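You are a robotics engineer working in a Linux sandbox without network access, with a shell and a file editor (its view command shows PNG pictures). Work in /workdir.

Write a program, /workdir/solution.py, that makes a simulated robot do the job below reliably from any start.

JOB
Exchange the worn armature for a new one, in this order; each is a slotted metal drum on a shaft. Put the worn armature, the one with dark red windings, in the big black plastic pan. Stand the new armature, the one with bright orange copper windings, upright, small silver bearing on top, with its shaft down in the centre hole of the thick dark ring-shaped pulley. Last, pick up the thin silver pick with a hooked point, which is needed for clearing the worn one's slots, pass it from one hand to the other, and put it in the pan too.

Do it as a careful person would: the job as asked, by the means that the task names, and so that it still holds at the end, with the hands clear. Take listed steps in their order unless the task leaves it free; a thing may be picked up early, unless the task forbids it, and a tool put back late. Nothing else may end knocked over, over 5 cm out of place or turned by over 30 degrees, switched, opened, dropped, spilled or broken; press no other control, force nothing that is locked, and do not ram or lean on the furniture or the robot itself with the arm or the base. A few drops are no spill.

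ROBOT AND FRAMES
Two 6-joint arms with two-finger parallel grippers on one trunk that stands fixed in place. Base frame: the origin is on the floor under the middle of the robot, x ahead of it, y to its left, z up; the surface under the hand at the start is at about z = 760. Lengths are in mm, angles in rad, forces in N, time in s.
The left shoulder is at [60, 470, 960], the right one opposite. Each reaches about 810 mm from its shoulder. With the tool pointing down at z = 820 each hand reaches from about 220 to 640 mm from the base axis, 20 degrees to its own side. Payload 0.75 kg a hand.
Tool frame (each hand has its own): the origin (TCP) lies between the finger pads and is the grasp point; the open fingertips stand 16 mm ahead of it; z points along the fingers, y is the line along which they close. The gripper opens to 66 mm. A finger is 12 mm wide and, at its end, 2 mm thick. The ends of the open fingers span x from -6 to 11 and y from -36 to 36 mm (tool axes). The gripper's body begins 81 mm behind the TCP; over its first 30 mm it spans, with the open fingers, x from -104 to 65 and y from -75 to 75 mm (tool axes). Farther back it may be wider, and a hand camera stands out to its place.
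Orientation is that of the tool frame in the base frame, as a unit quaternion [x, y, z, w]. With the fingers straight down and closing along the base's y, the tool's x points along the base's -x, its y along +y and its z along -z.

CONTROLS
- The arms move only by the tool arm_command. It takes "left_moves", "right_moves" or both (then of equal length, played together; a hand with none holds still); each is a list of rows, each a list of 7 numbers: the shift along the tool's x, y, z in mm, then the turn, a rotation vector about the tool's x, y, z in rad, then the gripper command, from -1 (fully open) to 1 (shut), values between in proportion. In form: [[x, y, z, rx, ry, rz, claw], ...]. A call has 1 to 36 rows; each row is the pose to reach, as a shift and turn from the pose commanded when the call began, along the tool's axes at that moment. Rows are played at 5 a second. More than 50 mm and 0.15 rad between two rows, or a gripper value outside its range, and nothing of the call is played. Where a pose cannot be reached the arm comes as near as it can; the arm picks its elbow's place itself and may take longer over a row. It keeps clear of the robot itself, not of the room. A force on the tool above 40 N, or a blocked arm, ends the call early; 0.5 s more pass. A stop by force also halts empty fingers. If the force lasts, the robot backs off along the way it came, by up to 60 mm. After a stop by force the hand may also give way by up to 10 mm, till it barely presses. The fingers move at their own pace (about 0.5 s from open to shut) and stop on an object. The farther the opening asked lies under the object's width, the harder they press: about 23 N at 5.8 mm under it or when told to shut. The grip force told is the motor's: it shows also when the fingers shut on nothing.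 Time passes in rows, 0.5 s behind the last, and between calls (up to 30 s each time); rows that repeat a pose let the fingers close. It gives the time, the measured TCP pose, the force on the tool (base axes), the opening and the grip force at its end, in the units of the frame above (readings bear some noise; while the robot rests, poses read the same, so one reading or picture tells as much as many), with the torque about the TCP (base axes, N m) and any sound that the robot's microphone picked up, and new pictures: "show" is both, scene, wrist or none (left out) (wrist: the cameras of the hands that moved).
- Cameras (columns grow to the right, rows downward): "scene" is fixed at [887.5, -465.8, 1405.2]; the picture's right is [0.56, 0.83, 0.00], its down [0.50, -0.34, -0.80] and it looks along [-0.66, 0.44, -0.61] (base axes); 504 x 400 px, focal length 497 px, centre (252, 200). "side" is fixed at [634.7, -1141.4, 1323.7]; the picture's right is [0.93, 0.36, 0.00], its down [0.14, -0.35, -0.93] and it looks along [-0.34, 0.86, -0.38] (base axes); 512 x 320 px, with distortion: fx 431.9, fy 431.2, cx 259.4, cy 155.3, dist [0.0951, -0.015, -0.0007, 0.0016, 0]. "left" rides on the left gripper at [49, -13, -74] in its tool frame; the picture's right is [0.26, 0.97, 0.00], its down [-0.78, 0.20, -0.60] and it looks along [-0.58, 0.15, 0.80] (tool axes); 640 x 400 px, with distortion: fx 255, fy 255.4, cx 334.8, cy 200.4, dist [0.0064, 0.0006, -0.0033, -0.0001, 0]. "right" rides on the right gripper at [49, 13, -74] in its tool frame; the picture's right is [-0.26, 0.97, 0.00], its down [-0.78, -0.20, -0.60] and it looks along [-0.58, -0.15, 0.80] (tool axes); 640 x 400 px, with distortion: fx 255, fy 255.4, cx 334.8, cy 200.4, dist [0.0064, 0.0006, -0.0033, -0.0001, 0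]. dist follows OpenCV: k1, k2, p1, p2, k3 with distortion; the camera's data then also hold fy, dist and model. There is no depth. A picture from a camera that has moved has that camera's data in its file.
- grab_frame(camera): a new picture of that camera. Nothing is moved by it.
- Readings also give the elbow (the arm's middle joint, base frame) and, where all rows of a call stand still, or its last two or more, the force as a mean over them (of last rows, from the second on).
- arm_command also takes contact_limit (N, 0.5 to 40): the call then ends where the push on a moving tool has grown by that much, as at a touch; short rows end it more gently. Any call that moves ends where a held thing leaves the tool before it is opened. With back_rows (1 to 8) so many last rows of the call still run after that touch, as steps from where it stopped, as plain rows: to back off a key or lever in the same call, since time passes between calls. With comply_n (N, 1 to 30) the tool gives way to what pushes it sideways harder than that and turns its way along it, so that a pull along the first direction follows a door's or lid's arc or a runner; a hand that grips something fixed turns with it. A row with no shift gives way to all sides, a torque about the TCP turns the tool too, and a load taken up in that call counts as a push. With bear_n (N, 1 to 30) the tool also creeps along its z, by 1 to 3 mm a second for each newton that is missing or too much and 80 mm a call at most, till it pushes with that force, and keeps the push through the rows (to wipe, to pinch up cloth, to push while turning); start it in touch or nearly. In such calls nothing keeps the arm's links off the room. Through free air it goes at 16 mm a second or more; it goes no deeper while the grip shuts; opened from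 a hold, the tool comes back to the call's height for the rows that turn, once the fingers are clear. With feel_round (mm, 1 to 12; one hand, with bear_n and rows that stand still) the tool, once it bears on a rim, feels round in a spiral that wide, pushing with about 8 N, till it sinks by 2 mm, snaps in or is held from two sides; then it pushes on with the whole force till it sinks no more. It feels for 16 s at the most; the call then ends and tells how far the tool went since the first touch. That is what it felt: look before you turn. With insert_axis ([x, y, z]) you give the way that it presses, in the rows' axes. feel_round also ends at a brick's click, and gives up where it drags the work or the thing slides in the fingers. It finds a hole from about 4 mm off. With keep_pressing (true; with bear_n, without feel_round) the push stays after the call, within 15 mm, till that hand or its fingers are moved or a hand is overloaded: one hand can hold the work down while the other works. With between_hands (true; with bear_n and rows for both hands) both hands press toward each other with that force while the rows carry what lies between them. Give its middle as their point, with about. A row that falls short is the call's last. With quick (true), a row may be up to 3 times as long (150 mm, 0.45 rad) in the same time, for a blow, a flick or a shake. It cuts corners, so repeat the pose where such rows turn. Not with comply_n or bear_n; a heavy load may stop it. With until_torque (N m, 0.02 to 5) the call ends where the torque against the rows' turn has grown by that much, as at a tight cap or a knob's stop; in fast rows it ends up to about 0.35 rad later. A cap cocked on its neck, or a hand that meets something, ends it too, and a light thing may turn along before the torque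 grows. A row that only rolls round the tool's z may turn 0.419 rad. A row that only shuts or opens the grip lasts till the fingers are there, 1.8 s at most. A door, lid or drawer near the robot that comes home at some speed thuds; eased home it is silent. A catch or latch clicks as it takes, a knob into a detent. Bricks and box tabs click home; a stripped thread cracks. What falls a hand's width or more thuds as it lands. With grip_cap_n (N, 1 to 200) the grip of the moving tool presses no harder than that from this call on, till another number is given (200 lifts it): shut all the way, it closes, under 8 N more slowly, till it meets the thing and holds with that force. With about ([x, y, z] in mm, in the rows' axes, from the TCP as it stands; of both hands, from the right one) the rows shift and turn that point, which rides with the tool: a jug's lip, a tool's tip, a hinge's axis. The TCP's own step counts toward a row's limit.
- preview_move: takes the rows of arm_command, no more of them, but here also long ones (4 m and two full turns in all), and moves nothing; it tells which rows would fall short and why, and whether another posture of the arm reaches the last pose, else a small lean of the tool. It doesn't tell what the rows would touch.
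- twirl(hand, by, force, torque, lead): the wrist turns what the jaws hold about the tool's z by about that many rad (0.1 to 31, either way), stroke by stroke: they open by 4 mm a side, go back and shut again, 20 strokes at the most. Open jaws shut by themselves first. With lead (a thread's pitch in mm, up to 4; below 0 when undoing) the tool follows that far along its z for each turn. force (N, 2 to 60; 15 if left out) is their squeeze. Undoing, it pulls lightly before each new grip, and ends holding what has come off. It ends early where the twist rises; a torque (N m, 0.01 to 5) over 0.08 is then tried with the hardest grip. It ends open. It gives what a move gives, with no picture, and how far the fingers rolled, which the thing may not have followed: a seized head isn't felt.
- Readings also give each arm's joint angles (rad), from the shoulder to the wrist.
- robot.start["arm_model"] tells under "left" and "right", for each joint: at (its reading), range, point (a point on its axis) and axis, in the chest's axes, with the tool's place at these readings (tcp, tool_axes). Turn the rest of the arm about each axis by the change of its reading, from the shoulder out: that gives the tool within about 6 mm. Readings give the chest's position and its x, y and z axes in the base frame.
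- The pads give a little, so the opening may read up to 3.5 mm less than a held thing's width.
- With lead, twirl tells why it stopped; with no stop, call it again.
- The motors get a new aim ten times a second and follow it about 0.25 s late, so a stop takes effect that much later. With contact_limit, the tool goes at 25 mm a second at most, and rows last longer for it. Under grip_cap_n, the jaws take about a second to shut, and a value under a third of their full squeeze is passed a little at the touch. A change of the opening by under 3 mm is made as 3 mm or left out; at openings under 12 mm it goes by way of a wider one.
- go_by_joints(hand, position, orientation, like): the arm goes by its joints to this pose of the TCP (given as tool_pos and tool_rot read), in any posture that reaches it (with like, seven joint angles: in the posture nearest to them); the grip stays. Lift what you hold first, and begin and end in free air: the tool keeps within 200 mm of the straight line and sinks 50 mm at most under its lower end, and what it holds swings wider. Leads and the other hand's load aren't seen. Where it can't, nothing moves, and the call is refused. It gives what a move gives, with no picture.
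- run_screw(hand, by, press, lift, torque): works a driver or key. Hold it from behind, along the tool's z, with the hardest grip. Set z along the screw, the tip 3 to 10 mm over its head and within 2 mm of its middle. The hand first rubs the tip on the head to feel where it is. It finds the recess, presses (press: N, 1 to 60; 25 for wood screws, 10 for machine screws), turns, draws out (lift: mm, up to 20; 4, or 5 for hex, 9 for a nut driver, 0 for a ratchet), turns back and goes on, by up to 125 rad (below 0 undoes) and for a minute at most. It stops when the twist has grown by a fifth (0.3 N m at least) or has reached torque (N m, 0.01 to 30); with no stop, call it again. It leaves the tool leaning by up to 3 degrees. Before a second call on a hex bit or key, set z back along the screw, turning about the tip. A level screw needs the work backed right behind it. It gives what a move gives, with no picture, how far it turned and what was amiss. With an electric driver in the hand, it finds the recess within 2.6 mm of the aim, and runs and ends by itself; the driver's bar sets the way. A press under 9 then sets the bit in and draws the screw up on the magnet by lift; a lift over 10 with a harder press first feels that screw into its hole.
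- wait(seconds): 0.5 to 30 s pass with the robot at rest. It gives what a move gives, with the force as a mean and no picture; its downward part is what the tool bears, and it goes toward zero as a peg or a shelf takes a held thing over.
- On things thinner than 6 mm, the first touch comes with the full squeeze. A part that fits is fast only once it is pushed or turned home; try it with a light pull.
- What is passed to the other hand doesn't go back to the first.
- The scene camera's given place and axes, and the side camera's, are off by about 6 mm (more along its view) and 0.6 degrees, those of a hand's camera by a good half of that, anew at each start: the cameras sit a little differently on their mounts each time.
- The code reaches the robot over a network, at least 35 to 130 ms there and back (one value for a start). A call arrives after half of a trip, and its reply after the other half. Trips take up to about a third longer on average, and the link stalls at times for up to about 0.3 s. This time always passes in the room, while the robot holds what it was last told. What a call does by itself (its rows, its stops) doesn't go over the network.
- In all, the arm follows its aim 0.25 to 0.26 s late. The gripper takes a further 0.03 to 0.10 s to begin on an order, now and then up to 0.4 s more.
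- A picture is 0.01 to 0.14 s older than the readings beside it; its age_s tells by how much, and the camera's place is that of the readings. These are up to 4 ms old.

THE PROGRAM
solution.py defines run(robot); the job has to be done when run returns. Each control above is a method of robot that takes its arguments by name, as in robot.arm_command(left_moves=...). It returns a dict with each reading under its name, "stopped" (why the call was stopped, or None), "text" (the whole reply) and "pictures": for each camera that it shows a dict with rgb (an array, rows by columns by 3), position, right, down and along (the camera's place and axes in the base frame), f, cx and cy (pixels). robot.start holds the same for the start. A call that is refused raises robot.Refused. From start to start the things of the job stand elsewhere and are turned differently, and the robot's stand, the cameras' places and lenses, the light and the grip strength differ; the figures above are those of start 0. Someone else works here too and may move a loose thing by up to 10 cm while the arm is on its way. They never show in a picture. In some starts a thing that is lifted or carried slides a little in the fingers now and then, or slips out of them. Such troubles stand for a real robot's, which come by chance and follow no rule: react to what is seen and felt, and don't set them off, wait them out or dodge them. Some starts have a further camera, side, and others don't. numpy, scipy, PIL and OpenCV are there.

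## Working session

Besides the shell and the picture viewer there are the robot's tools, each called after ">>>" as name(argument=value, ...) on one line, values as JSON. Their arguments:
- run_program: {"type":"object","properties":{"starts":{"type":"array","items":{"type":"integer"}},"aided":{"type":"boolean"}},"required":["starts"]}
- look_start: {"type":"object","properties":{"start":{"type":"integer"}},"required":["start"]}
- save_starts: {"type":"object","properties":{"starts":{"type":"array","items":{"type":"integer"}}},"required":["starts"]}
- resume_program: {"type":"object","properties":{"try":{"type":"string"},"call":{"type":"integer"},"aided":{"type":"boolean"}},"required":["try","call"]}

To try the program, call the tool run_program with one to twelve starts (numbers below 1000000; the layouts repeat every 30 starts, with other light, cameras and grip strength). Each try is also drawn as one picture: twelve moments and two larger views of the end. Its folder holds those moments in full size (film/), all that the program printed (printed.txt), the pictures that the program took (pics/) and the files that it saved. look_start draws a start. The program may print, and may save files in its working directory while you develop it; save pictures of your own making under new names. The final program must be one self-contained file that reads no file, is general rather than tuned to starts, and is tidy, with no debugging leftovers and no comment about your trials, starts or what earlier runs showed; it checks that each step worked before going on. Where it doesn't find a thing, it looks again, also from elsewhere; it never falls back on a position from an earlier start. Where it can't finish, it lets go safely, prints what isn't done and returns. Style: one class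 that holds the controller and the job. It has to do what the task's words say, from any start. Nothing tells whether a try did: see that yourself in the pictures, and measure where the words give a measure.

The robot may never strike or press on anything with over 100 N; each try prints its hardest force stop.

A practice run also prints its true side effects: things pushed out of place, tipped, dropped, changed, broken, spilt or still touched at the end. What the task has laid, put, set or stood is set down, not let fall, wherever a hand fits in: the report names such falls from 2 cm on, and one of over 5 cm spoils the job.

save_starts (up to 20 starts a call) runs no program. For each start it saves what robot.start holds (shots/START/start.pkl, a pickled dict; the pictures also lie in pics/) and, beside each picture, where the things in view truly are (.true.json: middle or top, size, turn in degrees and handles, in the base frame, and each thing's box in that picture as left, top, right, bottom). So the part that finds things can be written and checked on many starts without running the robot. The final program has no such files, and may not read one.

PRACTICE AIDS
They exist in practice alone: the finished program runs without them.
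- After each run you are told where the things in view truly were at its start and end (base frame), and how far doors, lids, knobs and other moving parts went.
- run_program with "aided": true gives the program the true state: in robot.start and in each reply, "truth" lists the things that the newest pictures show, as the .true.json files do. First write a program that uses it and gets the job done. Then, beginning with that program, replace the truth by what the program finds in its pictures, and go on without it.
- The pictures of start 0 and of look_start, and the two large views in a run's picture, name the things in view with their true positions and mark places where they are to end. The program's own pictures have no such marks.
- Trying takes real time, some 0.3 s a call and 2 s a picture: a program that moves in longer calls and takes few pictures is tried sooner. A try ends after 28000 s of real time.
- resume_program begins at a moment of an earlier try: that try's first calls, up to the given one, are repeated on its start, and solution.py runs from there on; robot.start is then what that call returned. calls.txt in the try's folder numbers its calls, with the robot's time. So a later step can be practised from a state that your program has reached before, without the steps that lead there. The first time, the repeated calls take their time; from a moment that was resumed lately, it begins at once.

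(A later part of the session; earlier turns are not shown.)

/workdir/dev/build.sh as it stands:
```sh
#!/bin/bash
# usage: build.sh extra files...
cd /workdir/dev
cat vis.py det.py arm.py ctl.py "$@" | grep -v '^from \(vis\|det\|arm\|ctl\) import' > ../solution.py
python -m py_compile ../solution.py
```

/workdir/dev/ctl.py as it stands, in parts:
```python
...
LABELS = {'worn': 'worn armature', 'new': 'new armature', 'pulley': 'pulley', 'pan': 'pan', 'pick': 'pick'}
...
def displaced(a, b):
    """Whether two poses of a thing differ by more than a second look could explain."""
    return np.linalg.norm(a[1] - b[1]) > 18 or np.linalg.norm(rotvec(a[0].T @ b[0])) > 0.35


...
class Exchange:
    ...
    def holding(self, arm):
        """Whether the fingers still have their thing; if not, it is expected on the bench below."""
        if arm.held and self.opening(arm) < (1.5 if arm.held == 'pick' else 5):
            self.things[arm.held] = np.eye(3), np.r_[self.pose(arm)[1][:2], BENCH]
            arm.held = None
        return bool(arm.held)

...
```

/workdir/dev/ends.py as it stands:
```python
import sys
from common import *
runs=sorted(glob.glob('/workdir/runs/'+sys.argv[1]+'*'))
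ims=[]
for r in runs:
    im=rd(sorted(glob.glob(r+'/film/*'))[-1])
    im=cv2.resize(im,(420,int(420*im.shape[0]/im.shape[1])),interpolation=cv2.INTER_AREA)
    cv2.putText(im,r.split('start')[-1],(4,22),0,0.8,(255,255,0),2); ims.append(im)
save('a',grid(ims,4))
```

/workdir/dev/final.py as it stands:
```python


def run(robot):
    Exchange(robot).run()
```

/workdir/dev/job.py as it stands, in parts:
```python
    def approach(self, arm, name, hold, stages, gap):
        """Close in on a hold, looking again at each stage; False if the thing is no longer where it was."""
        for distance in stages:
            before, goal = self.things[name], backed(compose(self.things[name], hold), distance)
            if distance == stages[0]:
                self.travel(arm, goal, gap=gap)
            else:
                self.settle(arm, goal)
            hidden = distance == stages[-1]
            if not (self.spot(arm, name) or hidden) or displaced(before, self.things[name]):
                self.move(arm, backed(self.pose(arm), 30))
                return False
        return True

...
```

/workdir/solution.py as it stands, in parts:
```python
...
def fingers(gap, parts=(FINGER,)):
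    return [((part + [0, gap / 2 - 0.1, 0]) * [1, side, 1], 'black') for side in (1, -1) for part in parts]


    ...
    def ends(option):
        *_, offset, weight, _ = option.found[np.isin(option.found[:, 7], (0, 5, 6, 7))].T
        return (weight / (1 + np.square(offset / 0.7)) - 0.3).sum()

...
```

```bash
cd /workdir/dev; cat > ed.py <<'E'
def edit(f, *pairs):
    s=open(f).read()
    for a,b in pairs:
        assert s.count(a)==1,(f,a,s.count(a))
        s=s.replace(a,b)
    open(f,'w').write(s)
E
python - <<'E'
from ed import edit
edit('ctl.py',("""(1.5 if arm.held == 'pick' else 5):
""","""(1.5 if arm.held == 'pick' else 5):
            print(f'The {LABELS[arm.held]} slipped out of the fingers.')
"""))
edit('job.py',("""or displaced(before, self.things[name]):
""","""or displaced(before, self.things[name]):
                print(f'The {LABELS[name]} is no longer where it was.')
"""))
E
./build.sh job.py final.py
python - <<'E'
import ast,re
src=open('/workdir/solution.py').read(); t=ast.parse(src)
names=[n.name for n in ast.walk(t) if isinstance(n,ast.FunctionDef)]+[x.id for n in t.body if isinstance(n,ast.Assign) for tg in n.targets for x in ast.walk(tg) if isinstance(x,ast.Name)]
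print([n for n in set(names) if len(re.findall(r'\b'+n+r'\b',src))<2])
for f in ast.walk(t):
    if isinstance(f,ast.FunctionDef):
        st={x.id for x in ast.walk(f) if isinstance(x,ast.Name) and isinstance(x.ctx,ast.Store)}|{a.arg for a in f.args.args}
        ld={x.id for x in ast.walk(f) if isinstance(x,ast.Name) and isinstance(x.ctx,ast.Load)}
        u=st-ld-{'_','self'}
        if u: print(f.name,u)
E
```

```text
['__init__']
inverse {'hand'}
park {'R'}
learn {'p'}
```

>>> run_program(starts=[124,125,126,127,128,129,130,131,132,133,134,135])

```text
start 124: the program ran to its end; ended at 220 s after 122 calls; force stops 0; side effects: none; picture: runs/026_start124/film.png
truly, at the start (base frame, mm): armature middle [437.0, -55.0, 815.0], turned 2.0 degrees; drain pan middle [344.0, -217.0, 789.0], turned 16.0 degrees; new armature middle [361.0, 243.0, 815.0], turned 6.0 degrees; pulley bore top [420.0, 100.0, 763.0], turned -90.0 degrees; hook pick middle [250.0, 6.0, 764.0], turned -94.0 degrees; new armature bearing middle [361.0, 243.0, 859.0], turned to -0.0 degrees (shut 0.0, open 360.0); armature bearing middle [437.0, -55.0, 859.0], turned to -0.0 degrees (shut 0.0, open 360.0); scorched slot wedge middle [410.0, -77.0, 829.0], turned 2.0 degrees; scorched slot wedge middle [404.0, -46.0, 829.0], turned 2.0 degrees; slot wedge middle [408.0, -36.0, 814.0], turned 2.0 degrees; slot wedge middle [416.0, -28.0, 814.0], turned 2.0 degrees; slot wedge middle [425.0, -23.0, 814.0], turned 2.0 degrees; pulley middle [420.0, 100.0, 778.0], turned -90.0 degrees; pulley bearing middle [420.0, 100.0, 781.0], turned to -0.0 degrees (shut 0.0, open 360.0); compressor shaft middle [576.0, 254.0, 878.0], turned to -0.0 degrees (shut 0.0, open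 360.0); socket wrench middle [534.0, 150.0, 768.0], turned 4.0 degrees
truly, at the end (base frame, mm): armature middle [365.0, -218.0, 801.0], turned -17.0 degrees; drain pan middle [348.0, -215.0, 789.0], turned 16.0 degrees; new armature middle [420.0, 101.0, 818.0], turned -3.0 degrees; pulley bore top [420.0, 100.0, 763.0], turned -90.0 degrees; hook pick middle [282.0, -225.0, 768.0], turned -75.0 degrees; slot wedge middle [362.0, -242.0, 825.0], turned -17.0 degrees; slot wedge middle [370.0, -246.0, 820.0], turned -17.0 degrees; slot wedge middle [353.0, -236.0, 827.0], turned -17.0 degrees; scorched slot wedge middle [355.0, -220.0, 836.0], turned -17.0 degrees; slot wedge middle [341.0, -219.0, 825.0], turned -17.0 degrees; scorched slot wedge middle [346.0, -193.0, 822.0], turned -17.0 degrees; armature bearing middle [392.0, -194.0, 827.0], turned to -0.0 degrees (shut 0.0, open 360.0); slot wedge middle [345.0, -190.0, 796.0], turned -17.0 degrees; compressor shaft middle [576.0, 254.0, 878.0], turned to -0.0 degrees (shut 0.0, open 360.0); compressor middle [580.0, 261.0, 820.0], turned -90.0 degrees; new armature bearing middle [420.0, 101.0, 862.0], turned to 0.0 degrees (shut 0.0, open 360.0)
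truly, parts that move: new armature bearing turns from 0 (shut) to 360 (open) degrees: -0 at the start, -0 to -0 on the way, 0 at the end; armature bearing turns from 0 (shut) to 360 (open) degrees: -0 at the start, -0 to -0 on the way, -0 at the end; pulley bearing turns from 0 (shut) to 360 (open) degrees: -0 at the start, -0 to -0 on the way, -0 at the end; compressor shaft turns from 0 (shut) to 360 (open) degrees: -0 at the start, -0 to -0 on the way, -0 at the end; long nose pliers handle turns from 0 (shut) to 32 (open) degrees: 0 at the start, 0 to 0 on the way, 0 at the end; puller tip slides from -50 (shut) to 20 (open) mm: -0 at the start, -0 to -0 on the way, -0 at the end
Done.

start 125: the program ran to its end; ended at 233 s after 121 calls; force stops 0; side effects: none; picture: runs/026_start125/film.png
truly, at the start (base frame, mm): armature middle [428.0, -242.0, 815.0], turned -179.0 degrees; drain pan middle [339.0, -415.0, 789.0], turned -153.0 degrees; new armature middle [414.0, 25.0, 815.0], turned -8.0 degrees; pulley bore top [420.0, -100.0, 763.0], turned -90.0 degrees; hook pick middle [291.0, -86.0, 764.0], turned 153.0 degrees; new armature bearing middle [414.0, 25.0, 859.0], turned to 0.0 degrees (shut 0.0, open 360.0); armature bearing middle [428.0, -242.0, 859.0], turned to -0.0 degrees (shut 0.0, open 360.0); slot wedge middle [418.0, -275.0, 814.0], turned -179.0 degrees; slot wedge middle [408.0, -270.0, 814.0], turned -179.0 degrees; slot wedge middle [400.0, -263.0, 814.0], turned -179.0 degrees; pulley middle [420.0, -100.0, 778.0], turned -90.0 degrees; pulley bearing middle [420.0, -100.0, 781.0], turned to -0.0 degrees (shut 0.0, open 360.0); scorched slot wedge middle [461.0, -252.0, 829.0], turned -179.0 degrees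; slot wedge middle [395.0, -232.0, 814.0], turned -179.0 degrees; compressor shaft middle [576.0, 54.0, 878.0], turned to -0.0 degrees (shut 0.0, open 360.0); socket wrench middle [534.0, -50.0, 768.0], turned 4.0 degrees
truly, at the end (base frame, mm): armature middle [312.0, -427.0, 801.0], turned -161.0 degrees; drain pan middle [342.0, -413.0, 789.0], turned -154.0 degrees; new armature middle [421.0, -99.0, 818.0], turned -80.0 degrees; pulley bore top [420.0, -100.0, 763.0], turned -90.0 degrees; hook pick middle [378.0, -391.0, 772.0], turned 104.0 degrees; scorched slot wedge middle [312.0, -417.0, 836.0], turned -161.0 degrees; scorched slot wedge middle [335.0, -437.0, 829.0], turned -161.0 degrees; slot wedge middle [327.0, -412.0, 828.0], turned -161.0 degrees; slot wedge middle [308.0, -403.0, 825.0], turned -161.0 degrees; armature bearing middle [294.0, -458.0, 827.0], turned to -0.0 degrees (shut 0.0, open 360.0); slot wedge middle [299.0, -402.0, 820.0], turned -161.0 degrees; new armature bearing middle [421.0, -99.0, 862.0], turned to -0.0 degrees (shut 0.0, open 360.0); screwdriver middle [670.0, -351.0, 778.0], turned 17.0 degrees; pulley middle [420.0, -100.0, 778.0], turned -90.0 degrees; pulley bearing middle [420.0, -100.0, 781.0], turned to 0.0 degrees (shut 0.0, open 360.0); extension bar middle [614.0, -206.0, 770.0], turned -164.0 degrees
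truly, parts that move: new armature bearing turns from 0 (shut) to 360 (open) degrees: 0 at the start, 0 to 0 on the way, -0 at the end; armature bearing turns from 0 (shut) to 360 (open) degrees: -0 at the start, -0 to -0 on the way, -0 at the end; pulley bearing turns from 0 (shut) to 360 (open) degrees: -0 at the start, -0 to -0 on the way, 0 at the end; compressor shaft turns from 0 (shut) to 360 (open) degrees: -0 at the start, -0 to -0 on the way, -0 at the end; puller tip slides from -50 (shut) to 20 (open) mm: -0 at the start, -0 to -0 on the way, -0 at the end; long nose pliers handle turns from 0 (shut) to 32 (open) degrees: 0 at the start, 0 to 0 on the way, 0 at the end
Done.

start 126: the program ran to its end; ended at 259 s after 138 calls; force stops 0; side effects: none; picture: runs/026_start126/film.png
truly, at the start (base frame, mm): armature middle [409.0, -60.0, 815.0], turned -78.0 degrees; drain pan middle [424.0, -275.0, 789.0], turned 117.0 degrees; new armature middle [419.0, 224.0, 815.0], turned 125.0 degrees; pulley bore top [470.0, 50.0, 763.0], turned -90.0 degrees; hook pick middle [289.0, -85.0, 764.0], turned 156.0 degrees; new armature bearing middle [419.0, 224.0, 859.0], turned to 0.0 degrees (shut 0.0, open 360.0); armature bearing middle [409.0, -60.0, 859.0], turned to -0.0 degrees (shut 0.0, open 360.0); slot wedge middle [406.0, -94.0, 814.0], turned -78.0 degrees; slot wedge middle [395.0, -92.0, 814.0], turned -78.0 degrees; slot wedge middle [386.0, -86.0, 814.0], turned -78.0 degrees; scorched slot wedge middle [412.0, -26.0, 829.0], turned -78.0 degrees; scorched slot wedge middle [383.0, -37.0, 829.0], turned -78.0 degrees; slot wedge middle [402.0, -26.0, 814.0], turned -78.0 degrees; slot wedge middle [391.0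, -30.0, 814.0], turned -78.0 degrees; slot wedge middle [375.0, -57.0, 814.0], turned -78.0 degrees; pulley middle [470.0, 50.0, 778.0], turned -90.0 degrees
truly, at the end (base frame, mm): armature middle [409.0, -254.0, 801.0], turned -28.0 degrees; drain pan middle [427.0, -276.0, 789.0], turned 118.0 degrees; new armature middle [473.0, 50.0, 818.0], turned 14.0 degrees; hook pick middle [475.0, -283.0, 771.0], turned -94.0 degrees; slot wedge middle [396.0, -273.0, 826.0], turned -28.0 degrees; slot wedge middle [406.0, -275.0, 828.0], turned -28.0 degrees; slot wedge middle [387.0, -270.0, 822.0], turned -28.0 degrees; slot wedge middle [380.0, -265.0, 815.0], turned -28.0 degrees; scorched slot wedge middle [375.0, -240.0, 808.0], turned -28.0 degrees; armature bearing middle [410.0, -218.0, 828.0], turned to 0.0 degrees (shut 0.0, open 360.0); scorched slot wedge middle [391.0, -225.0, 786.0], turned -28.0 degrees; compressor shaft middle [626.0, 204.0, 878.0], turned to -0.0 degrees (shut 0.0, open 360.0); compressor middle [630.0, 211.0, 820.0], turned -90.0 degrees; new armature bearing middle [473.0, 50.0, 862.0], turned to -1.2 degrees (shut 0.0, open 360.0)
truly, parts that move: new armature bearing turns from 0 (shut) to 360 (open) degrees: 0 at the start, -1.7 to 0 on the way, -1.2 at the end; armature bearing turns from 0 (shut) to 360 (open) degrees: -0 at the start, -0 to -0 on the way, 0 at the end; pulley bearing turns from 0 (shut) to 360 (open) degrees: -0 at the start, -0 to -0 on the way, 0 at the end; compressor shaft turns from 0 (shut) to 360 (open) degrees: -0 at the start, -0 to -0 on the way, -0 at the end; long nose pliers handle turns from 0 (shut) to 32 (open) degrees: 0 at the start, 0 to 0 on the way, 0 at the end; puller tip slides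 from -50 (shut) to 20 (open) mm: -0 at the start, -0 to -0 on the way, -0 at the end
The new armature is no longer where it was.
Done.

start 127: the program ran to its end; ended at 231 s after 124 calls; force stops 0; side effects: none; picture: runs/026_start127/film.png
truly, at the start (base frame, mm): armature middle [382.0, -10.0, 815.0], turned -101.0 degrees; drain pan middle [342.0, -192.0, 789.0], turned 23.0 degrees; new armature middle [435.0, 275.0, 815.0], turned -32.0 degrees; pulley bore top [420.0, 100.0, 763.0], turned -90.0 degrees; hook pick middle [265.0, 29.0, 764.0], turned -166.0 degrees; armature bearing middle [382.0, -10.0, 859.0], turned to -0.0 degrees (shut 0.0, open 360.0); slot wedge middle [357.0, -34.0, 814.0], turned -101.0 degrees; slot wedge middle [351.0, -25.0, 814.0], turned -101.0 degrees; scorched slot wedge middle [367.0, 21.0, 829.0], turned -101.0 degrees; scorched slot wedge middle [399.0, 20.0, 829.0], turned -101.0 degrees; new armature bearing middle [435.0, 275.0, 859.0], turned to -0.0 degrees (shut 0.0, open 360.0); pulley middle [420.0, 100.0, 778.0], turned -90.0 degrees; pulley bearing middle [420.0, 100.0, 781.0], turned to -0.0 degrees (shut 0.0, open 360.0); compressor shaft middle [576.0, 254.0, 878.0], turned to -0.0 degrees (shut 0.0, open 360.0); socket wrench middle [534.0, 150.0, 768.0], turned 4.0 degrees; extension bar middle [614.0, -6.0, 770.0], turned -164.0 degrees
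truly, at the end (base frame, mm): armature middle [364.0, -183.0, 801.0], turned -97.0 degrees; drain pan middle [342.0, -192.0, 789.0], turned 23.0 degrees; new armature middle [416.0, 103.0, 818.0], turned -49.0 degrees; hook pick middle [288.0, -203.0, 772.0], turned 104.0 degrees; slot wedge middle [361.0, -208.0, 825.0], turned -97.0 degrees; slot wedge middle [369.0, -212.0, 820.0], turned -97.0 degrees; slot wedge middle [352.0, -202.0, 828.0], turned -97.0 degrees; slot wedge middle [345.0, -194.0, 828.0], turned -97.0 degrees; slot wedge middle [339.0, -185.0, 825.0], turned -97.0 degrees; slot wedge middle [336.0, -168.0, 813.0], turned -97.0 degrees; armature bearing middle [390.0, -159.0, 827.0], turned to -0.0 degrees (shut 0.0, open 360.0); slot wedge middle [338.0, -161.0, 805.0], turned -97.0 degrees; compressor shaft middle [576.0, 254.0, 878.0], turned to -0.0 degrees (shut 0.0, open 360.0); slot wedge middle [342.0, -157.0, 796.0], turned -97.0 degrees; scorched slot wedge middle [358.0, -147.0, 797.0], turned -97.0 degrees; scorched slot wedge middle [383.0, -158.0, 782.0], turned -97.0 degrees
truly, parts that move: armature bearing turns from 0 (shut) to 360 (open) degrees: -0 at the start, -0 to -0 on the way, -0 at the end; new armature bearing turns from 0 (shut) to 360 (open) degrees: -0 at the start, -0 to -0 on the way, -0 at the end; pulley bearing turns from 0 (shut) to 360 (open) degrees: -0 at the start, -0 to -0 on the way, -0 at the end; compressor shaft turns from 0 (shut) to 360 (open) degrees: -0 at the start, -0 to -0 on the way, -0 at the end; long nose pliers handle turns from 0 (shut) to 32 (open) degrees: 0 at the start, 0 to 0 on the way, 0 at the end
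Done.

start 128: the program ran to its end; ended at 239 s after 136 calls; force stops 0; side effects: none; picture: runs/026_start128/film.png
truly, at the start (base frame, mm): armature middle [510.0, -165.0, 815.0], turned 4.0 degrees; drain pan middle [469.0, -396.0, 789.0], turned 91.0 degrees; new armature middle [393.0, 147.0, 815.0], turned 131.0 degrees; pulley bore top [470.0, -50.0, 763.0], turned -90.0 degrees; hook pick middle [327.0, -40.0, 764.0], turned -19.0 degrees; new armature bearing middle [393.0, 147.0, 859.0], turned to -0.0 degrees (shut 0.0, open 360.0); pulley middle [470.0, -50.0, 778.0], turned -90.0 degrees; armature bearing middle [510.0, -165.0, 859.0], turned to -0.0 degrees (shut 0.0, open 360.0); pulley bearing middle [470.0, -50.0, 781.0], turned to -0.0 degrees (shut 0.0, open 360.0); compressor shaft middle [626.0, 104.0, 878.0], turned to -0.0 degrees (shut 0.0, open 360.0); socket wrench middle [584.0, 0.0, 768.0], turned 4.0 degrees; compressor middle [630.0, 111.0, 820.0], turned -90.0 degrees
truly, at the end (base frame, mm): armature middle [485.0, -370.0, 801.0], turned 58.0 degrees; drain pan middle [469.0, -396.0, 789.0], turned 91.0 degrees; new armature middle [467.0, -50.0, 818.0], turned 155.0 degrees; pulley bore top [470.0, -50.0, 763.0], turned -90.0 degrees; hook pick middle [437.0, -425.0, 768.0], turned -59.0 degrees; slot wedge middle [460.0, -372.0, 825.0], turned 58.0 degrees; scorched slot wedge middle [474.0, -372.0, 836.0], turned 58.0 degrees; slot wedge middle [456.0, -354.0, 813.0], turned 58.0 degrees; scorched slot wedge middle [499.0, -390.0, 829.0], turned 58.0 degrees; slot wedge middle [458.0, -348.0, 804.0], turned 58.0 degrees; slot wedge middle [463.0, -343.0, 796.0], turned 58.0 degrees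; armature bearing middle [511.0, -345.0, 827.0], turned to -0.0 degrees (shut 0.0, open 360.0); screwdriver middle [720.0, -301.0, 778.0], turned 17.0 degrees; new armature bearing middle [467.0, -50.0, 862.0], turned to -0.3 degrees (shut 0.0, open 360.0)
truly, parts that move: new armature bearing turns from 0 (shut) to 360 (open) degrees: -0 at the start, -0.3 to -0 on the way, -0.3 at the end; armature bearing turns from 0 (shut) to 360 (open) degrees: -0 at the start, -0 to -0 on the way, -0 at the end; pulley bearing turns from 0 (shut) to 360 (open) degrees: -0 at the start, -0 to -0 on the way, -0 at the end; compressor shaft turns from 0 (shut) to 360 (open) degrees: -0 at the start, -0 to -0 on the way, -0 at the end; long nose pliers handle turns from 0 (shut) to 32 (open) degrees: 0 at the start, 0 to 0 on the way, 0 at the end
Done.

start 129: the program ran to its end; ended at 235 s after 125 calls; force stops 0; side effects: none; picture: runs/026_start129/film.png
truly, at the start (base frame, mm): armature middle [371.0, -228.0, 815.0], turned 169.0 degrees; drain pan middle [350.0, -419.0, 789.0], turned 12.0 degrees; new armature middle [459.0, 141.0, 815.0], turned 134.0 degrees; pulley bore top [470.0, -50.0, 763.0], turned -90.0 degrees; hook pick middle [287.0, 19.0, 764.0], turned -103.0 degrees; new armature bearing middle [459.0, 141.0, 859.0], turned to -0.0 degrees (shut 0.0, open 360.0); armature bearing middle [371.0, -228.0, 859.0], turned to -0.0 degrees (shut 0.0, open 360.0); scorched slot wedge middle [402.0, -213.0, 829.0], turned 169.0 degrees; pulley middle [470.0, -50.0, 778.0], turned -90.0 degrees; pulley bearing middle [470.0, -50.0, 781.0], turned to -0.0 degrees (shut 0.0, open 360.0); slot wedge middle [356.0, -197.0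, 814.0], turned 169.0 degrees; slot wedge middle [367.0, -194.0, 814.0], turned 169.0 degrees; slot wedge middle [377.0, -194.0, 814.0], turned 169.0 degrees; slot wedge middle [388.0, -198.0, 814.0], turned 169.0 degrees; compressor shaft middle [626.0, 104.0, 878.0], turned to -0.0 degrees (shut 0.0, open 360.0); socket wrench middle [584.0, 0.0, 768.0], turned 4.0 degrees
truly, at the end (base frame, mm): armature middle [320.0, -423.0, 801.0], turned 159.0 degrees; drain pan middle [355.0, -418.0, 789.0], turned 13.0 degrees; new armature middle [469.0, -50.0, 818.0], turned 60.0 degrees; pulley bore top [470.0, -50.0, 763.0], turned -90.0 degrees; hook pick middle [408.0, -401.0, 768.0], turned -75.0 degrees; scorched slot wedge middle [332.0, -424.0, 836.0], turned 159.0 degrees; slot wedge middle [334.0, -407.0, 828.0], turned 159.0 degrees; slot wedge middle [326.0, -400.0, 826.0], turned 159.0 degrees; armature bearing middle [294.0, -447.0, 828.0], turned to 0.0 degrees (shut 0.0, open 360.0); slot wedge middle [317.0, -396.0, 822.0], turned 159.0 degrees; scorched slot wedge middle [339.0, -449.0, 819.0], turned 159.0 degrees; new armature bearing middle [469.0, -50.0, 862.0], turned to 0.0 degrees (shut 0.0, open 360.0); screwdriver middle [720.0, -301.0, 778.0], turned 17.0 degrees; pulley middle [470.0, -50.0, 778.0], turned -90.0 degrees; pulley bearing middle [470.0, -50.0, 781.0], turned to 0.0 degrees (shut 0.0, open 360.0)
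truly, parts that move: new armature bearing turns from 0 (shut) to 360 (open) degrees: -0 at the start, -0 to -0 on the way, 0 at the end; armature bearing turns from 0 (shut) to 360 (open) degrees: -0 at the start, -0 to -0 on the way, 0 at the end; pulley bearing turns from 0 (shut) to 360 (open) degrees: -0 at the start, -0 to -0 on the way, 0 at the end; compressor shaft turns from 0 (shut) to 360 (open) degrees: -0 at the start, -0 to -0 on the way, -0 at the end; long nose pliers handle turns from 0 (shut) to 32 (open) degrees: 0 at the start, 0 to 0 on the way, 0 at the end; puller tip slides from -50 (shut) to 20 (open) mm: -0 at the start, -0 to -0 on the way, -0 at the end
Done.

start 130: the program ran to its end; ended at 222 s after 120 calls; force stops 0; side effects: none; picture: runs/026_start130/film.png
truly, at the start (base frame, mm): armature middle [488.0, -74.0, 815.0], turned -1.0 degrees; drain pan middle [369.0, -271.0, 789.0], turned 79.0 degrees; new armature middle [368.0, 288.0, 815.0], turned 104.0 degrees; pulley bore top [470.0, 50.0, 763.0], turned -90.0 degrees; hook pick middle [342.0, -58.0, 764.0], turned 167.0 degrees; new armature bearing middle [368.0, 288.0, 859.0], turned to 0.0 degrees (shut 0.0, open 360.0); pulley middle [470.0, 50.0, 778.0], turned -90.0 degrees; pulley bearing middle [470.0, 50.0, 781.0], turned to -0.0 degrees (shut 0.0, open 360.0); armature bearing middle [488.0, -74.0, 859.0], turned to -0.0 degrees (shut 0.0, open 360.0); scorched slot wedge middle [460.0, -94.0, 829.0], turned -1.0 degrees; compressor shaft middle [626.0, 204.0, 878.0], turned to -0.0 degrees (shut 0.0, open 360.0); socket wrench middle [584.0, 100.0, 768.0], turned 4.0 degrees; compressor middle [630.0, 211.0, 820.0], turned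 -90.0 degrees; cold chisel middle [679.0, 133.0, 770.0], turned 1.0 degrees; extension bar middle [664.0, -56.0, 770.0], turned -164.0 degrees; 8 mm spanner middle [711.0, 74.0, 767.0], turned 147.0 degrees
truly, at the end (base frame, mm): armature middle [369.0, -246.0, 801.0], turned -19.0 degrees; drain pan middle [369.0, -271.0, 789.0], turned 79.0 degrees; new armature middle [469.0, 51.0, 818.0], turned 113.0 degrees; hook pick middle [359.0, -334.0, 772.0], turned 165.0 degrees; slot wedge middle [363.0, -269.0, 826.0], turned -19.0 degrees; slot wedge middle [372.0, -273.0, 822.0], turned -19.0 degrees; slot wedge middle [355.0, -262.0, 828.0], turned -19.0 degrees; scorched slot wedge middle [356.0, -246.0, 836.0], turned -19.0 degrees; scorched slot wedge middle [349.0, -221.0, 819.0], turned -19.0 degrees; armature bearing middle [394.0, -221.0, 828.0], turned to -0.0 degrees (shut 0.0, open 360.0); slot wedge middle [356.0, -219.0, 785.0], turned -19.0 degrees; compressor shaft middle [626.0, 204.0, 878.0], turned to -0.0 degrees (shut 0.0, open 360.0); compressor middle [630.0, 211.0, 820.0], turned -90.0 degrees; new armature bearing middle [469.0, 51.0, 862.0], turned to -1.0 degrees (shut 0.0, open 360.0)
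truly, parts that move: new armature bearing turns from 0 (shut) to 360 (open) degrees: 0 at the start, -1 to 0 on the way, -1 at the end; pulley bearing turns from 0 (shut) to 360 (open) degrees: -0 at the start, -0 to -0 on the way, 0 at the end; armature bearing turns from 0 (shut) to 360 (open) degrees: -0 at the start, -0 to -0 on the way, -0 at the end; compressor shaft turns from 0 (shut) to 360 (open) degrees: -0 at the start, -0 to -0 on the way, -0 at the end; long nose pliers handle turns from 0 (shut) to 32 (open) degrees: 0 at the start, 0 to 0 on the way, 0 at the end
Done.

start 131: the program ran to its end; ended at 238 s after 123 calls; force stops 0; side effects: none; picture: runs/026_start131/film.png
truly, at the start (base frame, mm): armature middle [297.0, -144.0, 815.0], turned -5.0 degrees; drain pan middle [320.0, -358.0, 789.0], turned -119.0 degrees; new armature middle [359.0, 141.0, 815.0], turned -46.0 degrees; pulley bore top [420.0, 0.0, 763.0], turned -90.0 degrees; hook pick middle [254.0, -65.0, 764.0], turned -2.0 degrees; new armature bearing middle [359.0, 141.0, 859.0], turned to -0.0 degrees (shut 0.0, open 360.0); armature bearing middle [297.0, -144.0, 859.0], turned to -0.0 degrees (shut 0.0, open 360.0); pulley middle [420.0, 0.0, 778.0], turned -90.0 degrees; pulley bearing middle [420.0, 0.0, 781.0], turned to -0.0 degrees (shut 0.0, open 360.0); compressor shaft middle [576.0, 154.0, 878.0], turned to -0.0 degrees (shut 0.0, open 360.0); socket wrench middle [534.0, 50.0, 768.0], turned 4.0 degrees; compressor middle [580.0, 161.0, 820.0], turned -90.0 degrees; wire scrap middle [545.0, -66.0, 766.0], turned -82.0 degrees; screwdriver middle [670.0, -251.0, 778.0], turned 17.0 degrees; cold chisel middle [629.0, 84.0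, 770.0], turned 1.0 degrees; extension bar middle [614.0, -106.0, 770.0], turned -164.0 degrees
truly, at the end (base frame, mm): armature middle [325.0, -336.0, 801.0], turned -7.0 degrees; drain pan middle [320.0, -358.0, 789.0], turned -119.0 degrees; new armature middle [421.0, 1.0, 818.0], turned -65.0 degrees; hook pick middle [287.0, -407.0, 768.0], turned -29.0 degrees; slot wedge middle [321.0, -358.0, 828.0], turned -7.0 degrees; slot wedge middle [332.0, -360.0, 825.0], turned -7.0 degrees; slot wedge middle [311.0, -353.0, 828.0], turned -7.0 degrees; scorched slot wedge middle [308.0, -336.0, 834.0], turned -7.0 degrees; armature bearing middle [340.0, -304.0, 827.0], turned to 8.2 degrees (shut 0.0, open 360.0); scorched slot wedge middle [297.0, -315.0, 814.0], turned -7.0 degrees; compressor shaft middle [576.0, 154.0, 878.0], turned to -0.0 degrees (shut 0.0, open 360.0); screwdriver middle [670.0, -251.0, 778.0], turned 17.0 degrees; compressor middle [580.0, 161.0, 820.0], turned -90.0 degrees
truly, parts that move: new armature bearing turns from 0 (shut) to 360 (open) degrees: -0 at the start, -0 to -0 on the way, 0 at the end; armature bearing turns from 0 (shut) to 360 (open) degrees: -0 at the start, -0 to 8.2 on the way, 8.2 at the end; pulley bearing turns from 0 (shut) to 360 (open) degrees: -0 at the start, -0 to -0 on the way, -0 at the end; compressor shaft turns from 0 (shut) to 360 (open) degrees: -0 at the start, -0 to -0 on the way, -0 at the end; long nose pliers handle turns from 0 (shut) to 32 (open) degrees: 0 at the start, 0 to 0 on the way, 0 at the end; puller tip slides from -50 (shut) to 20 (open) mm: -0 at the start, -0 to -0 on the way, -0 at the end
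Done.

start 132: the program ran to its end; ended at 241 s after 122 calls; force stops 0; side effects: none; picture: runs/026_start132/film.png
truly, at the start (base frame, mm): armature middle [451.0, -177.0, 815.0], turned -169.0 degrees; drain pan middle [424.0, -385.0, 789.0], turned 8.0 degrees; new armature middle [305.0, 43.0, 815.0], turned 122.0 degrees; pulley bore top [470.0, -50.0, 763.0], turned -90.0 degrees; hook pick middle [332.0, -90.0, 764.0], turned -147.0 degrees; new armature bearing middle [305.0, 43.0, 859.0], turned to -0.0 degrees (shut 0.0, open 360.0); armature bearing middle [451.0, -177.0, 859.0], turned to -0.0 degrees (shut 0.0, open 360.0); pulley middle [470.0, -50.0, 778.0], turned -90.0 degrees; pulley bearing middle [470.0, -50.0, 781.0], turned to -0.0 degrees (shut 0.0, open 360.0); slot wedge middle [426.0, -154.0, 814.0], turned -169.0 degrees; slot wedge middle [420.0, -163.0, 814.0], turned -169.0 degrees; slot wedge middle [437.0, -208.0, 814.0], turned -169.0 degrees; slot wedge middle [428.0, -202.0, 814.0], turned -169.0 degrees; slot wedge middle [421.0, -194.0, 814.0], turned -169.0 degrees; scorched slot wedge middle [485.0, -181.0, 829.0], turned -169.0 degrees; compressor shaft middle [626.0, 104.0, 878.0], turned to -0.0 degrees (shut 0.0, open 360.0)
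truly, at the end (base frame, mm): armature middle [450.0, -391.0, 801.0], turned -165.0 degrees; drain pan middle [427.0, -385.0, 789.0], turned 7.0 degrees; new armature middle [466.0, -47.0, 818.0], turned -178.0 degrees; hook pick middle [362.0, -382.0, 771.0], turned 90.0 degrees; slot wedge middle [429.0, -396.0, 828.0], turned -165.0 degrees; slot wedge middle [434.0, -406.0, 827.0], turned -165.0 degrees; slot wedge middle [426.0, -376.0, 821.0], turned -165.0 degrees; slot wedge middle [428.0, -368.0, 815.0], turned -165.0 degrees; slot wedge middle [432.0, -362.0, 807.0], turned -165.0 degrees; armature bearing middle [483.0, -377.0, 828.0], turned to -12.6 degrees (shut 0.0, open 360.0); slot wedge middle [438.0, -359.0, 798.0], turned -165.0 degrees; scorched slot wedge middle [470.0, -363.0, 786.0], turned -165.0 degrees; screwdriver middle [720.0, -301.0, 778.0], turned 17.0 degrees; new armature bearing middle [466.0, -47.0, 862.0], turned to -0.0 degrees (shut 0.0, open 360.0)
truly, parts that move: new armature bearing turns from 0 (shut) to 360 (open) degrees: -0 at the start, -0 to -0 on the way, -0 at the end; armature bearing turns from 0 (shut) to 360 (open) degrees: -0 at the start, -12.6 to -0 on the way, -12.6 at the end; pulley bearing turns from 0 (shut) to 360 (open) degrees: -0 at the start, -0 to -0 on the way, -0 at the end; compressor shaft turns from 0 (shut) to 360 (open) degrees: -0 at the start, -0 to -0 on the way, -0 at the end; puller tip slides from -50 (shut) to 20 (open) mm: -0 at the start, -0 to -0 on the way, -0 at the end; long nose pliers handle turns from 0 (shut) to 32 (open) degrees: 0 at the start, 0 to 0 on the way, 0 at the end
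Done.

start 133: the program ran to its end; ended at 228 s after 129 calls; force stops 0; side effects: none; picture: runs/026_start133/film.png
truly, at the start (base frame, mm): armature middle [487.0, -147.0, 815.0], turned 0.0 degrees; drain pan middle [335.0, -202.0, 789.0], turned 90.0 degrees; new armature middle [402.0, 180.0, 815.0], turned 28.0 degrees; pulley bore top [470.0, 50.0, 763.0], turned -90.0 degrees; hook pick middle [341.0, -29.0, 764.0], turned -56.0 degrees; new armature bearing middle [402.0, 180.0, 859.0], turned to 0.0 degrees (shut 0.0, open 360.0); armature bearing middle [487.0, -147.0, 859.0], turned to -0.0 degrees (shut 0.0, open 360.0); scorched slot wedge middle [459.0, -168.0, 829.0], turned 0.0 degrees; scorched slot wedge middle [454.0, -137.0, 829.0], turned 0.0 degrees; slot wedge middle [459.0, -127.0, 814.0], turned 0.0 degrees; pulley middle [470.0, 50.0, 778.0], turned -90.0 degrees; pulley bearing middle [470.0, 50.0, 781.0], turned to -0.0 degrees (shut 0.0, open 360.0); compressor shaft middle [626.0, 204.0, 878.0], turned to -0.0 degrees (shut 0.0, open 360.0); socket wrench middle [584.0, 100.0, 768.0], turned 4.0 degrees; compressor middle [630.0, 211.0, 820.0], turned -90.0 degrees; screwdriver middle [720.0, -201.0, 778.0], turned 17.0 degrees
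truly, at the end (base frame, mm): armature middle [331.0, -178.0, 801.0], turned -1.0 degrees; drain pan middle [335.0, -202.0, 789.0], turned 90.0 degrees; new armature middle [473.0, 50.0, 818.0], turned 35.0 degrees; hook pick middle [334.0, -257.0, 768.0], turned 1.0 degrees; slot wedge middle [334.0, -203.0, 825.0], turned -1.0 degrees; slot wedge middle [324.0, -199.0, 827.0], turned -1.0 degrees; slot wedge middle [343.0, -204.0, 820.0], turned -1.0 degrees; scorched slot wedge middle [321.0, -183.0, 836.0], turned -1.0 degrees; armature bearing middle [350.0, -148.0, 827.0], turned to -0.0 degrees (shut 0.0, open 360.0); compressor shaft middle [626.0, 204.0, 878.0], turned to -0.0 degrees (shut 0.0, open 360.0); compressor middle [630.0, 211.0, 820.0], turned -90.0 degrees; new armature bearing middle [473.0, 50.0, 862.0], turned to 0.0 degrees (shut 0.0, open 360.0)
truly, parts that move: new armature bearing turns from 0 (shut) to 360 (open) degrees: 0 at the start, 0 to 0 on the way, 0 at the end; armature bearing turns from 0 (shut) to 360 (open) degrees: -0 at the start, -0 to -0 on the way, -0 at the end; pulley bearing turns from 0 (shut) to 360 (open) degrees: -0 at the start, -0 to -0 on the way, 0 at the end; compressor shaft turns from 0 (shut) to 360 (open) degrees: -0 at the start, -0 to -0 on the way, -0 at the end; long nose pliers handle turns from 0 (shut) to 32 (open) degrees: 0 at the start, 0 to 0 on the way, 0 at the end
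Done.

start 134: the program ran to its end; ended at 216 s after 120 calls; force stops 0; side effects: none; picture: runs/026_start134/film.png
truly, at the start (base frame, mm): armature middle [320.0, -9.0, 815.0], turned 175.0 degrees; drain pan middle [340.0, -237.0, 789.0], turned -100.0 degrees; new armature middle [317.0, 284.0, 815.0], turned 37.0 degrees; pulley bore top [420.0, 100.0, 763.0], turned -90.0 degrees; hook pick middle [253.0, 73.0, 764.0], turned -85.0 degrees; armature bearing middle [320.0, -9.0, 859.0], turned to -0.0 degrees (shut 0.0, open 360.0); scorched slot wedge middle [352.0, -22.0, 829.0], turned 175.0 degrees; slot wedge middle [317.0, -43.0, 814.0], turned 175.0 degrees; slot wedge middle [307.0, -41.0, 814.0], turned 175.0 degrees; slot wedge middle [298.0, -35.0, 814.0], turned 175.0 degrees; scorched slot wedge middle [349.0, 9.0, 829.0], turned 175.0 degrees; new armature bearing middle [317.0, 284.0, 859.0], turned to 0.0 degrees (shut 0.0, open 360.0); slot wedge middle [323.0, 25.0, 814.0], turned 175.0 degrees; pulley middle [420.0, 100.0, 778.0], turned -90.0 degrees; pulley bearing middle [420.0, 100.0, 781.0], turned to -0.0 degrees (shut 0.0, open 360.0); compressor shaft middle [576.0, 254.0, 878.0], turned to -0.0 degrees (shut 0.0, open 360.0)
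truly, at the end (base frame, mm): armature middle [341.0, -215.0, 801.0], turned 159.0 degrees; drain pan middle [340.0, -237.0, 789.0], turned -100.0 degrees; new armature middle [415.0, 104.0, 818.0], turned 28.0 degrees; hook pick middle [319.0, -284.0, 768.0], turned 0.0 degrees; slot wedge middle [342.0, -240.0, 825.0], turned 159.0 degrees; slot wedge middle [332.0, -235.0, 828.0], turned 159.0 degrees; slot wedge middle [351.0, -243.0, 820.0], turned 159.0 degrees; slot wedge middle [324.0, -229.0, 828.0], turned 159.0 degrees; slot wedge middle [317.0, -221.0, 825.0], turned 159.0 degrees; scorched slot wedge middle [377.0, -225.0, 805.0], turned 159.0 degrees; armature bearing middle [363.0, -187.0, 827.0], turned to -17.6 degrees (shut 0.0, open 360.0); scorched slot wedge middle [372.0, -202.0, 784.0], turned 159.0 degrees; compressor middle [580.0, 261.0, 820.0], turned -90.0 degrees; new armature bearing middle [415.0, 104.0, 862.0], turned to -0.0 degrees (shut 0.0, open 360.0); pulley middle [420.0, 100.0, 778.0], turned -90.0 degrees; pulley bearing middle [420.0, 100.0, 781.0], turned to 0.0 degrees (shut 0.0, open 360.0)
truly, parts that move: armature bearing turns from 0 (shut) to 360 (open) degrees: -0 at the start, -17.6 to -0 on the way, -17.6 at the end; new armature bearing turns from 0 (shut) to 360 (open) degrees: 0 at the start, 0 to 0 on the way, -0 at the end; pulley bearing turns from 0 (shut) to 360 (open) degrees: -0 at the start, -0 to -0 on the way, 0 at the end; compressor shaft turns from 0 (shut) to 360 (open) degrees: -0 at the start, -0 to -0 on the way, -0 at the end; long nose pliers handle turns from 0 (shut) to 32 (open) degrees: 0 at the start, 0 to 0 on the way, 0 at the end
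Done.

start 135: the program ran to its end; ended at 238 s after 129 calls; force stops 0; side effects: none; picture: runs/026_start135/film.png
truly, at the start (base frame, mm): armature middle [346.0, -116.0, 815.0], turned -27.0 degrees; drain pan middle [322.0, -325.0, 789.0], turned 46.0 degrees; new armature middle [390.0, 263.0, 815.0], turned 169.0 degrees; pulley bore top [420.0, 0.0, 763.0], turned -90.0 degrees; hook pick middle [273.0, 85.0, 764.0], turned -80.0 degrees; new armature bearing middle [390.0, 263.0, 859.0], turned to -0.0 degrees (shut 0.0, open 360.0); armature bearing middle [346.0, -116.0, 859.0], turned to -0.0 degrees (shut 0.0, open 360.0); scorched slot wedge middle [322.0, -92.0, 829.0], turned -27.0 degrees; pulley middle [420.0, 0.0, 778.0], turned -90.0 degrees; pulley bearing middle [420.0, 0.0, 781.0], turned to -0.0 degrees (shut 0.0, open 360.0); compressor shaft middle [576.0, 154.0, 878.0], turned to -0.0 degrees (shut 0.0, open 360.0); slot wedge middle [340.0, -82.0, 814.0], turned -27.0 degrees; slot wedge middle [351.0, -82.0, 814.0], turned -27.0 degrees; slot wedge middle [330.0, -85.0, 814.0], turned -27.0 degrees; socket wrench middle [534.0, 50.0, 768.0], turned 4.0 degrees; compressor middle [580.0, 161.0, 820.0], turned -90.0 degrees
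truly, at the end (base frame, mm): armature middle [346.0, -316.0, 801.0], turned -22.0 degrees; drain pan middle [324.0, -323.0, 789.0], turned 46.0 degrees; new armature middle [421.0, 0.0, 818.0], turned 178.0 degrees; pulley bore top [420.0, 0.0, 763.0], turned -90.0 degrees; hook pick middle [277.0, -361.0, 768.0], turned -47.0 degrees; slot wedge middle [337.0, -336.0, 828.0], turned -22.0 degrees; slot wedge middle [346.0, -341.0, 825.0], turned -22.0 degrees; slot wedge middle [329.0, -329.0, 828.0], turned -22.0 degrees; scorched slot wedge middle [330.0, -312.0, 834.0], turned -22.0 degrees; armature bearing middle [368.0, -288.0, 827.0], turned to -12.9 degrees (shut 0.0, open 360.0); scorched slot wedge middle [325.0, -289.0, 814.0], turned -22.0 degrees; slot wedge middle [321.0, -293.0, 796.0], turned -22.0 degrees; slot wedge middle [327.0, -290.0, 788.0], turned -22.0 degrees; compressor shaft middle [576.0, 154.0, 878.0], turned to -0.0 degrees (shut 0.0, open 360.0); screwdriver middle [670.0, -251.0, 778.0], turned 17.0 degrees; compressor middle [580.0, 161.0, 820.0], turned -90.0 degrees
truly, parts that move: new armature bearing turns from 0 (shut) to 360 (open) degrees: -0 at the start, -0 to -0 on the way, -0 at the end; armature bearing turns from 0 (shut) to 360 (open) degrees: -0 at the start, -12.9 to -0 on the way, -12.9 at the end; pulley bearing turns from 0 (shut) to 360 (open) degrees: -0 at the start, -0 to -0 on the way, -0 at the end; compressor shaft turns from 0 (shut) to 360 (open) degrees: -0 at the start, -0 to -0 on the way, -0 at the end; long nose pliers handle turns from 0 (shut) to 32 (open) degrees: 0 at the start, 0 to 0 on the way, 0 at the end; puller tip slides from -50 (shut) to 20 (open) mm: -0 at the start, -0 to -0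 on the way, -0 at the end
Done.
```

```bash
cd /workdir/runs; cp ../solution.py ../dev/old1/solution_026.py; for s in 47 37 43 34; do echo == $s; awk '/>> lower_into_pulley/{f=1} f{print} /<< new_seated yes/{if(f) exit}' 024_start$s/trace.txt | grep -v ">>\|<<" | sed 's/ off \[.*//' | tr -s ' ' | cut -c1-170; grep "spot.* l pulley" 024_start$s/trace.txt | tail -1 | tr -s ' '| cut -c1-150; done
```

```text
== 47
[67 t121] move l [427 108 912] err [-0. 0.4 -0.6] 0.2 F [ 1 -1 1] gap 26.30 bend 1.09 
[68 t121] HELD#26 True neck [ 3.4 -0.2 13.9] pitch 6 roll -0.7 c [425.8 110.2 865.4] tilt 0 s0.57>0.57 true [416 105 865] tilt 0 yaw -5.0
[69 t122] move l [427 108 908] err [-0. 0.5 -1.7] 0.1 F [ 2 -1 2] gap 26.30 bend 1.10 
[70 t124] move l [427 108 881] err [-0.8 -0.4 -2.6] 0.1 F [-2 2 0] gap 26.30 bend 1.15 
[71 t125] move l [427 108 872] err [-0.4 -0.9 -1.6] 0.2 F [ 1 -2 2] gap 26.30 bend 1.15 
[72 t127] move l [427 108 857] err [ 0.8 -1.6 6.5] 0.5 F [ 5 -5 13] gap 26.30 bend 1.16 
[74 t129] grip l [29 44 44] F [-3 4 -2] gap 43.70 0.10 
[75 t131] move l [423 112 924] err [-1.5 0.2 -0.8] 0.2 F [ 0 -1 -8] gap 43.70 bend 1.11 
[76 t133] move l [407 115 983] err [2.3 0. 1.7] 0.4 F [ 1 1 -8] gap 59.60 bend 1.02 
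[77 t133] spot#27 l new True [428.4 109.9 817.8] tilt 0 az 0 (s0.68 w0.89) true [416 104 818] tilt 0 yaw -5.0
[49 t97] spot#19 l pulley True [425.7 109.9 790. ] tilt 0 az 0 (s0.77 w1.13) true [420 100 778] tilt 0 yaw -90.0 off [ 0.8 -0.1 -0. 0.1 0.3 -1.3]
== 37
[72 t128] move l [429 98 909] err [-0.1 0.1 -3.2] 0.5 F [ 3 -2 2] gap 26.40 bend 1.02 
[73 t128] move l [429 98 909] err [-1. 0.6 -6.5] 0.7 F [ 3 -4 0] gap 26.40 bend 1.03 
[74 t130] move l [429 98 909] err [-0. 0.4 -6. ] 0.5 F [-13 12 -7] gap 26.40 bend 1.03 
[75 t130] move l [429 98 909] err [-0.2 0.1 -3.3] 0.7 F [-15 15 -6] gap 26.40 bend 1.02 
[76 t130] HELD#28 True neck [ 7.1 -0.1 10.4] pitch 5 roll -0.1 c [424.7 103.7 862.8] tilt 1 s0.53>0.53 true [418 105 862] tilt 1 yaw -5.0
[77 t132] move l [429 98 905] err [-0.1 0. -1.9] 0.4 F [ 2 -3 1] gap 26.40 bend 1.03 
[78 t134] move l [429 98 878] err [-0.8 0.7 -2.5] 0.5 F [ 2 -3 2] gap 26.40 bend 1.08 
[79 t135] move l [429 98 869] err [ 0. -0.3 -2.1] 0.3 F [ 2 -1 1] gap 26.40 bend 1.09 
[80 t136] move l [429 98 869] err [-0.3 1.7 -3.8] 0.4 F [ 18 -17 -8] gap 26.40 bend 1.10 
[81 t137] move l [429 98 869] err [ 0.2 0. -0.7] 0.5 F [ 1 0 -13] gap 26.40 bend 1.09 
[82 t138] move l [429 98 854] err [ 0.1 -1.5 7. ] 0.4 F [ 6 -6 13] gap 26.50 bend 1.10 
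[84 t142] grip l [29 44 44] F [ 0 -1 0] gap 44.50 0.10 
[85 t144] move l [425 101 921] err [ 0.1 -0. -0. ] 0.2 F [ 0 0 -9] gap 44.50 bend 1.03 
[86 t146] move l [404 107 990] err [0.1 1.2 2.2] 0.3 F [ 0 1 -8] gap 60.50 bend 0.99 
[87 t146] spot#29 l new True [427.2 104.9 816.8] tilt 0 az 0 (s0.62 w0.84) true [418 104 818] tilt 0 yaw -5.0
[47 t89] spot#19 l pulley True [425.2 103.2 790. ] tilt 0 az 0 (s0.78 w1.15) true [420 100 778] tilt 0 yaw -90.0 off [-0. -0.2 -0.2 -1.3 -1.3 0.5]
== 43
[79 t140] move l [472 50 908] err [ 2.2 0.1 -0.8] 0.3 F [ 2 -2 1] gap 26.20 bend 1.06 
[80 t141] move l [472 50 908] err [-2.4 0.3 -0.8] 0.4 F [ 20 -20 -7] gap 25.80 bend 1.07 
[81 t142] move l [472 50 908] err [-0.6 -2.8 -0.7] 0.3 F [-17 17 -6] gap 26.20 bend 1.06 
[82 t143] move l [472 50 908] err [ 1.1 -1.9 -0.3] 0.3 F [ 16 -18 -8] gap 26.20 bend 1.06 
[83 t143] HELD#29 True neck [ 7.4 -0.3 13.8] pitch 25 roll -0.1 c [472.5 49. 860.1] tilt 0 s0.35>0.47 true [472 51 861] tilt 2 yaw 7.0
[84 t148] move l [472 50 909] err [0.1 2.5 1.6] 0.1 F [ 19 -19 -7] gap 26.20 bend 1.07 
[85 t148] move l [472 50 909] err [ 0.2 1.4 -1.5] 0.6 F [-16 17 -4] gap 26.20 bend 1.06 
[86 t150] move l [472 50 909] err [-0.4 -1.6 0.4] 0.3 F [ 13 -12 -8] gap 26.20 bend 1.05 
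[87 t152] move l [472 50 882] err [-1.5 -0.2 -1.4] 0.4 F [ 2 -3 2] gap 26.20 bend 1.11 
[88 t153] move l [472 50 873] err [0.2 0. 0. ] 0.2 F [ 1 -3 2] gap 26.20 bend 1.11 
[89 t155] move l [472 50 857] err [ 2.7 -2.2 6.7] 1.0 F [ 4 -5 8] gap 26.20 bend 1.12 
[91 t157] grip l [28 44 44] F [-2 1 -3] gap 44.20 0.00 
[92 t159] move l [457 66 919] err [ 0.3 -0.7 4.8] 0.4 F [ 14 -15 -2] gap 44.20 bend 1.19 
[93 t161] move l [426 69 973] err [ 0.6 0.1 -0.6] 0.2 F [-12 16 -6] gap 60.20 bend 1.02 
[94 t161] spot#30 l new True [476.8 51. 816.5] tilt 0 az 0 (s0.58 w0.84) true [474 52 818] tilt 0 yaw 7.0
[52 t94] spot#19 l pulley True [471.4 50.8 790. ] tilt 0 az 0 (s0.78 w1.14) true [470 50 778] tilt 0 yaw -90.0 off [ 0.3 -0. -0. -0.9 0.4 0.9]
== 34
[94 t153] move l [418 104 909] err [ 1.5 -0.4 0.7] 0.3 F [ 3 -2 3] gap 25.80 bend 1.35 
[95 t153] HELD#34 True neck [ 6.2 -0.1 9.9] pitch 18 roll 0.2 c [417.8 105.8 866.9] tilt 0 s0.50>0.50 true [421 102 867] tilt 1 yaw -71.0
[96 t154] move l [418 104 905] err [-1.9 -0.2 -1.2] 0.2 F [-1 0 0] gap 25.80 bend 1.37 
[97 t155] move l [418 104 905] err [-0.7 1.1 -0. ] 0.5 F [-12 12 -4] gap 25.80 bend 1.37 
[98 t157] move l [418 104 878] err [-0.4 -0.4 0.3] 0.3 F [ 1 -3 1] gap 25.80 bend 1.40 
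[99 t159] move l [418 104 869] err [ 1.1 2. -0.4] 0.1 F [ 4 -2 2] gap 25.80 bend 1.42 
[100 t160] move l [418 104 869] err [-1.2 -0.6 -1.7] 0.4 F [-12 13 -4] gap 25.80 bend 1.41 
[101 t160] move l [418 104 869] err [-1.1 0.9 -0.2] 0.3 F [ 15 -16 -9] gap 25.80 bend 1.42 
[102 t162] move l [418 104 854] err [2.5 0.1 6.8] 0.6 F [-3 1 7] gap 25.80 bend 1.42 
[104 t165] grip l [28 44 44] F [-7 6 -3] gap 43.90 0.10 
[105 t167] move l [406 118 918] err [ 1. -0.3 1.1] 0.4 F [ 13 -12 -4] gap 43.90 bend 1.44 
[106 t169] move l [396 114 987] err [-0.8 1.6 2.3] 0.0 F [-14 16 -7] gap 59.80 bend 1.07 
[107 t169] spot#35 l new True [420.1 108.7 816.4] tilt 0 az 0 (s0.67 w0.90) true [421 104 818] tilt 0 yaw -71.0
[67 t111] spot#24 l pulley True [416.3 105.9 790. ] tilt 0 az 0 (s0.78 w1.16) true [420 100 778] tilt 0 yaw -90.0 off [-0.8 -0.1 -0. 2.6 1.7 -1.8]
```

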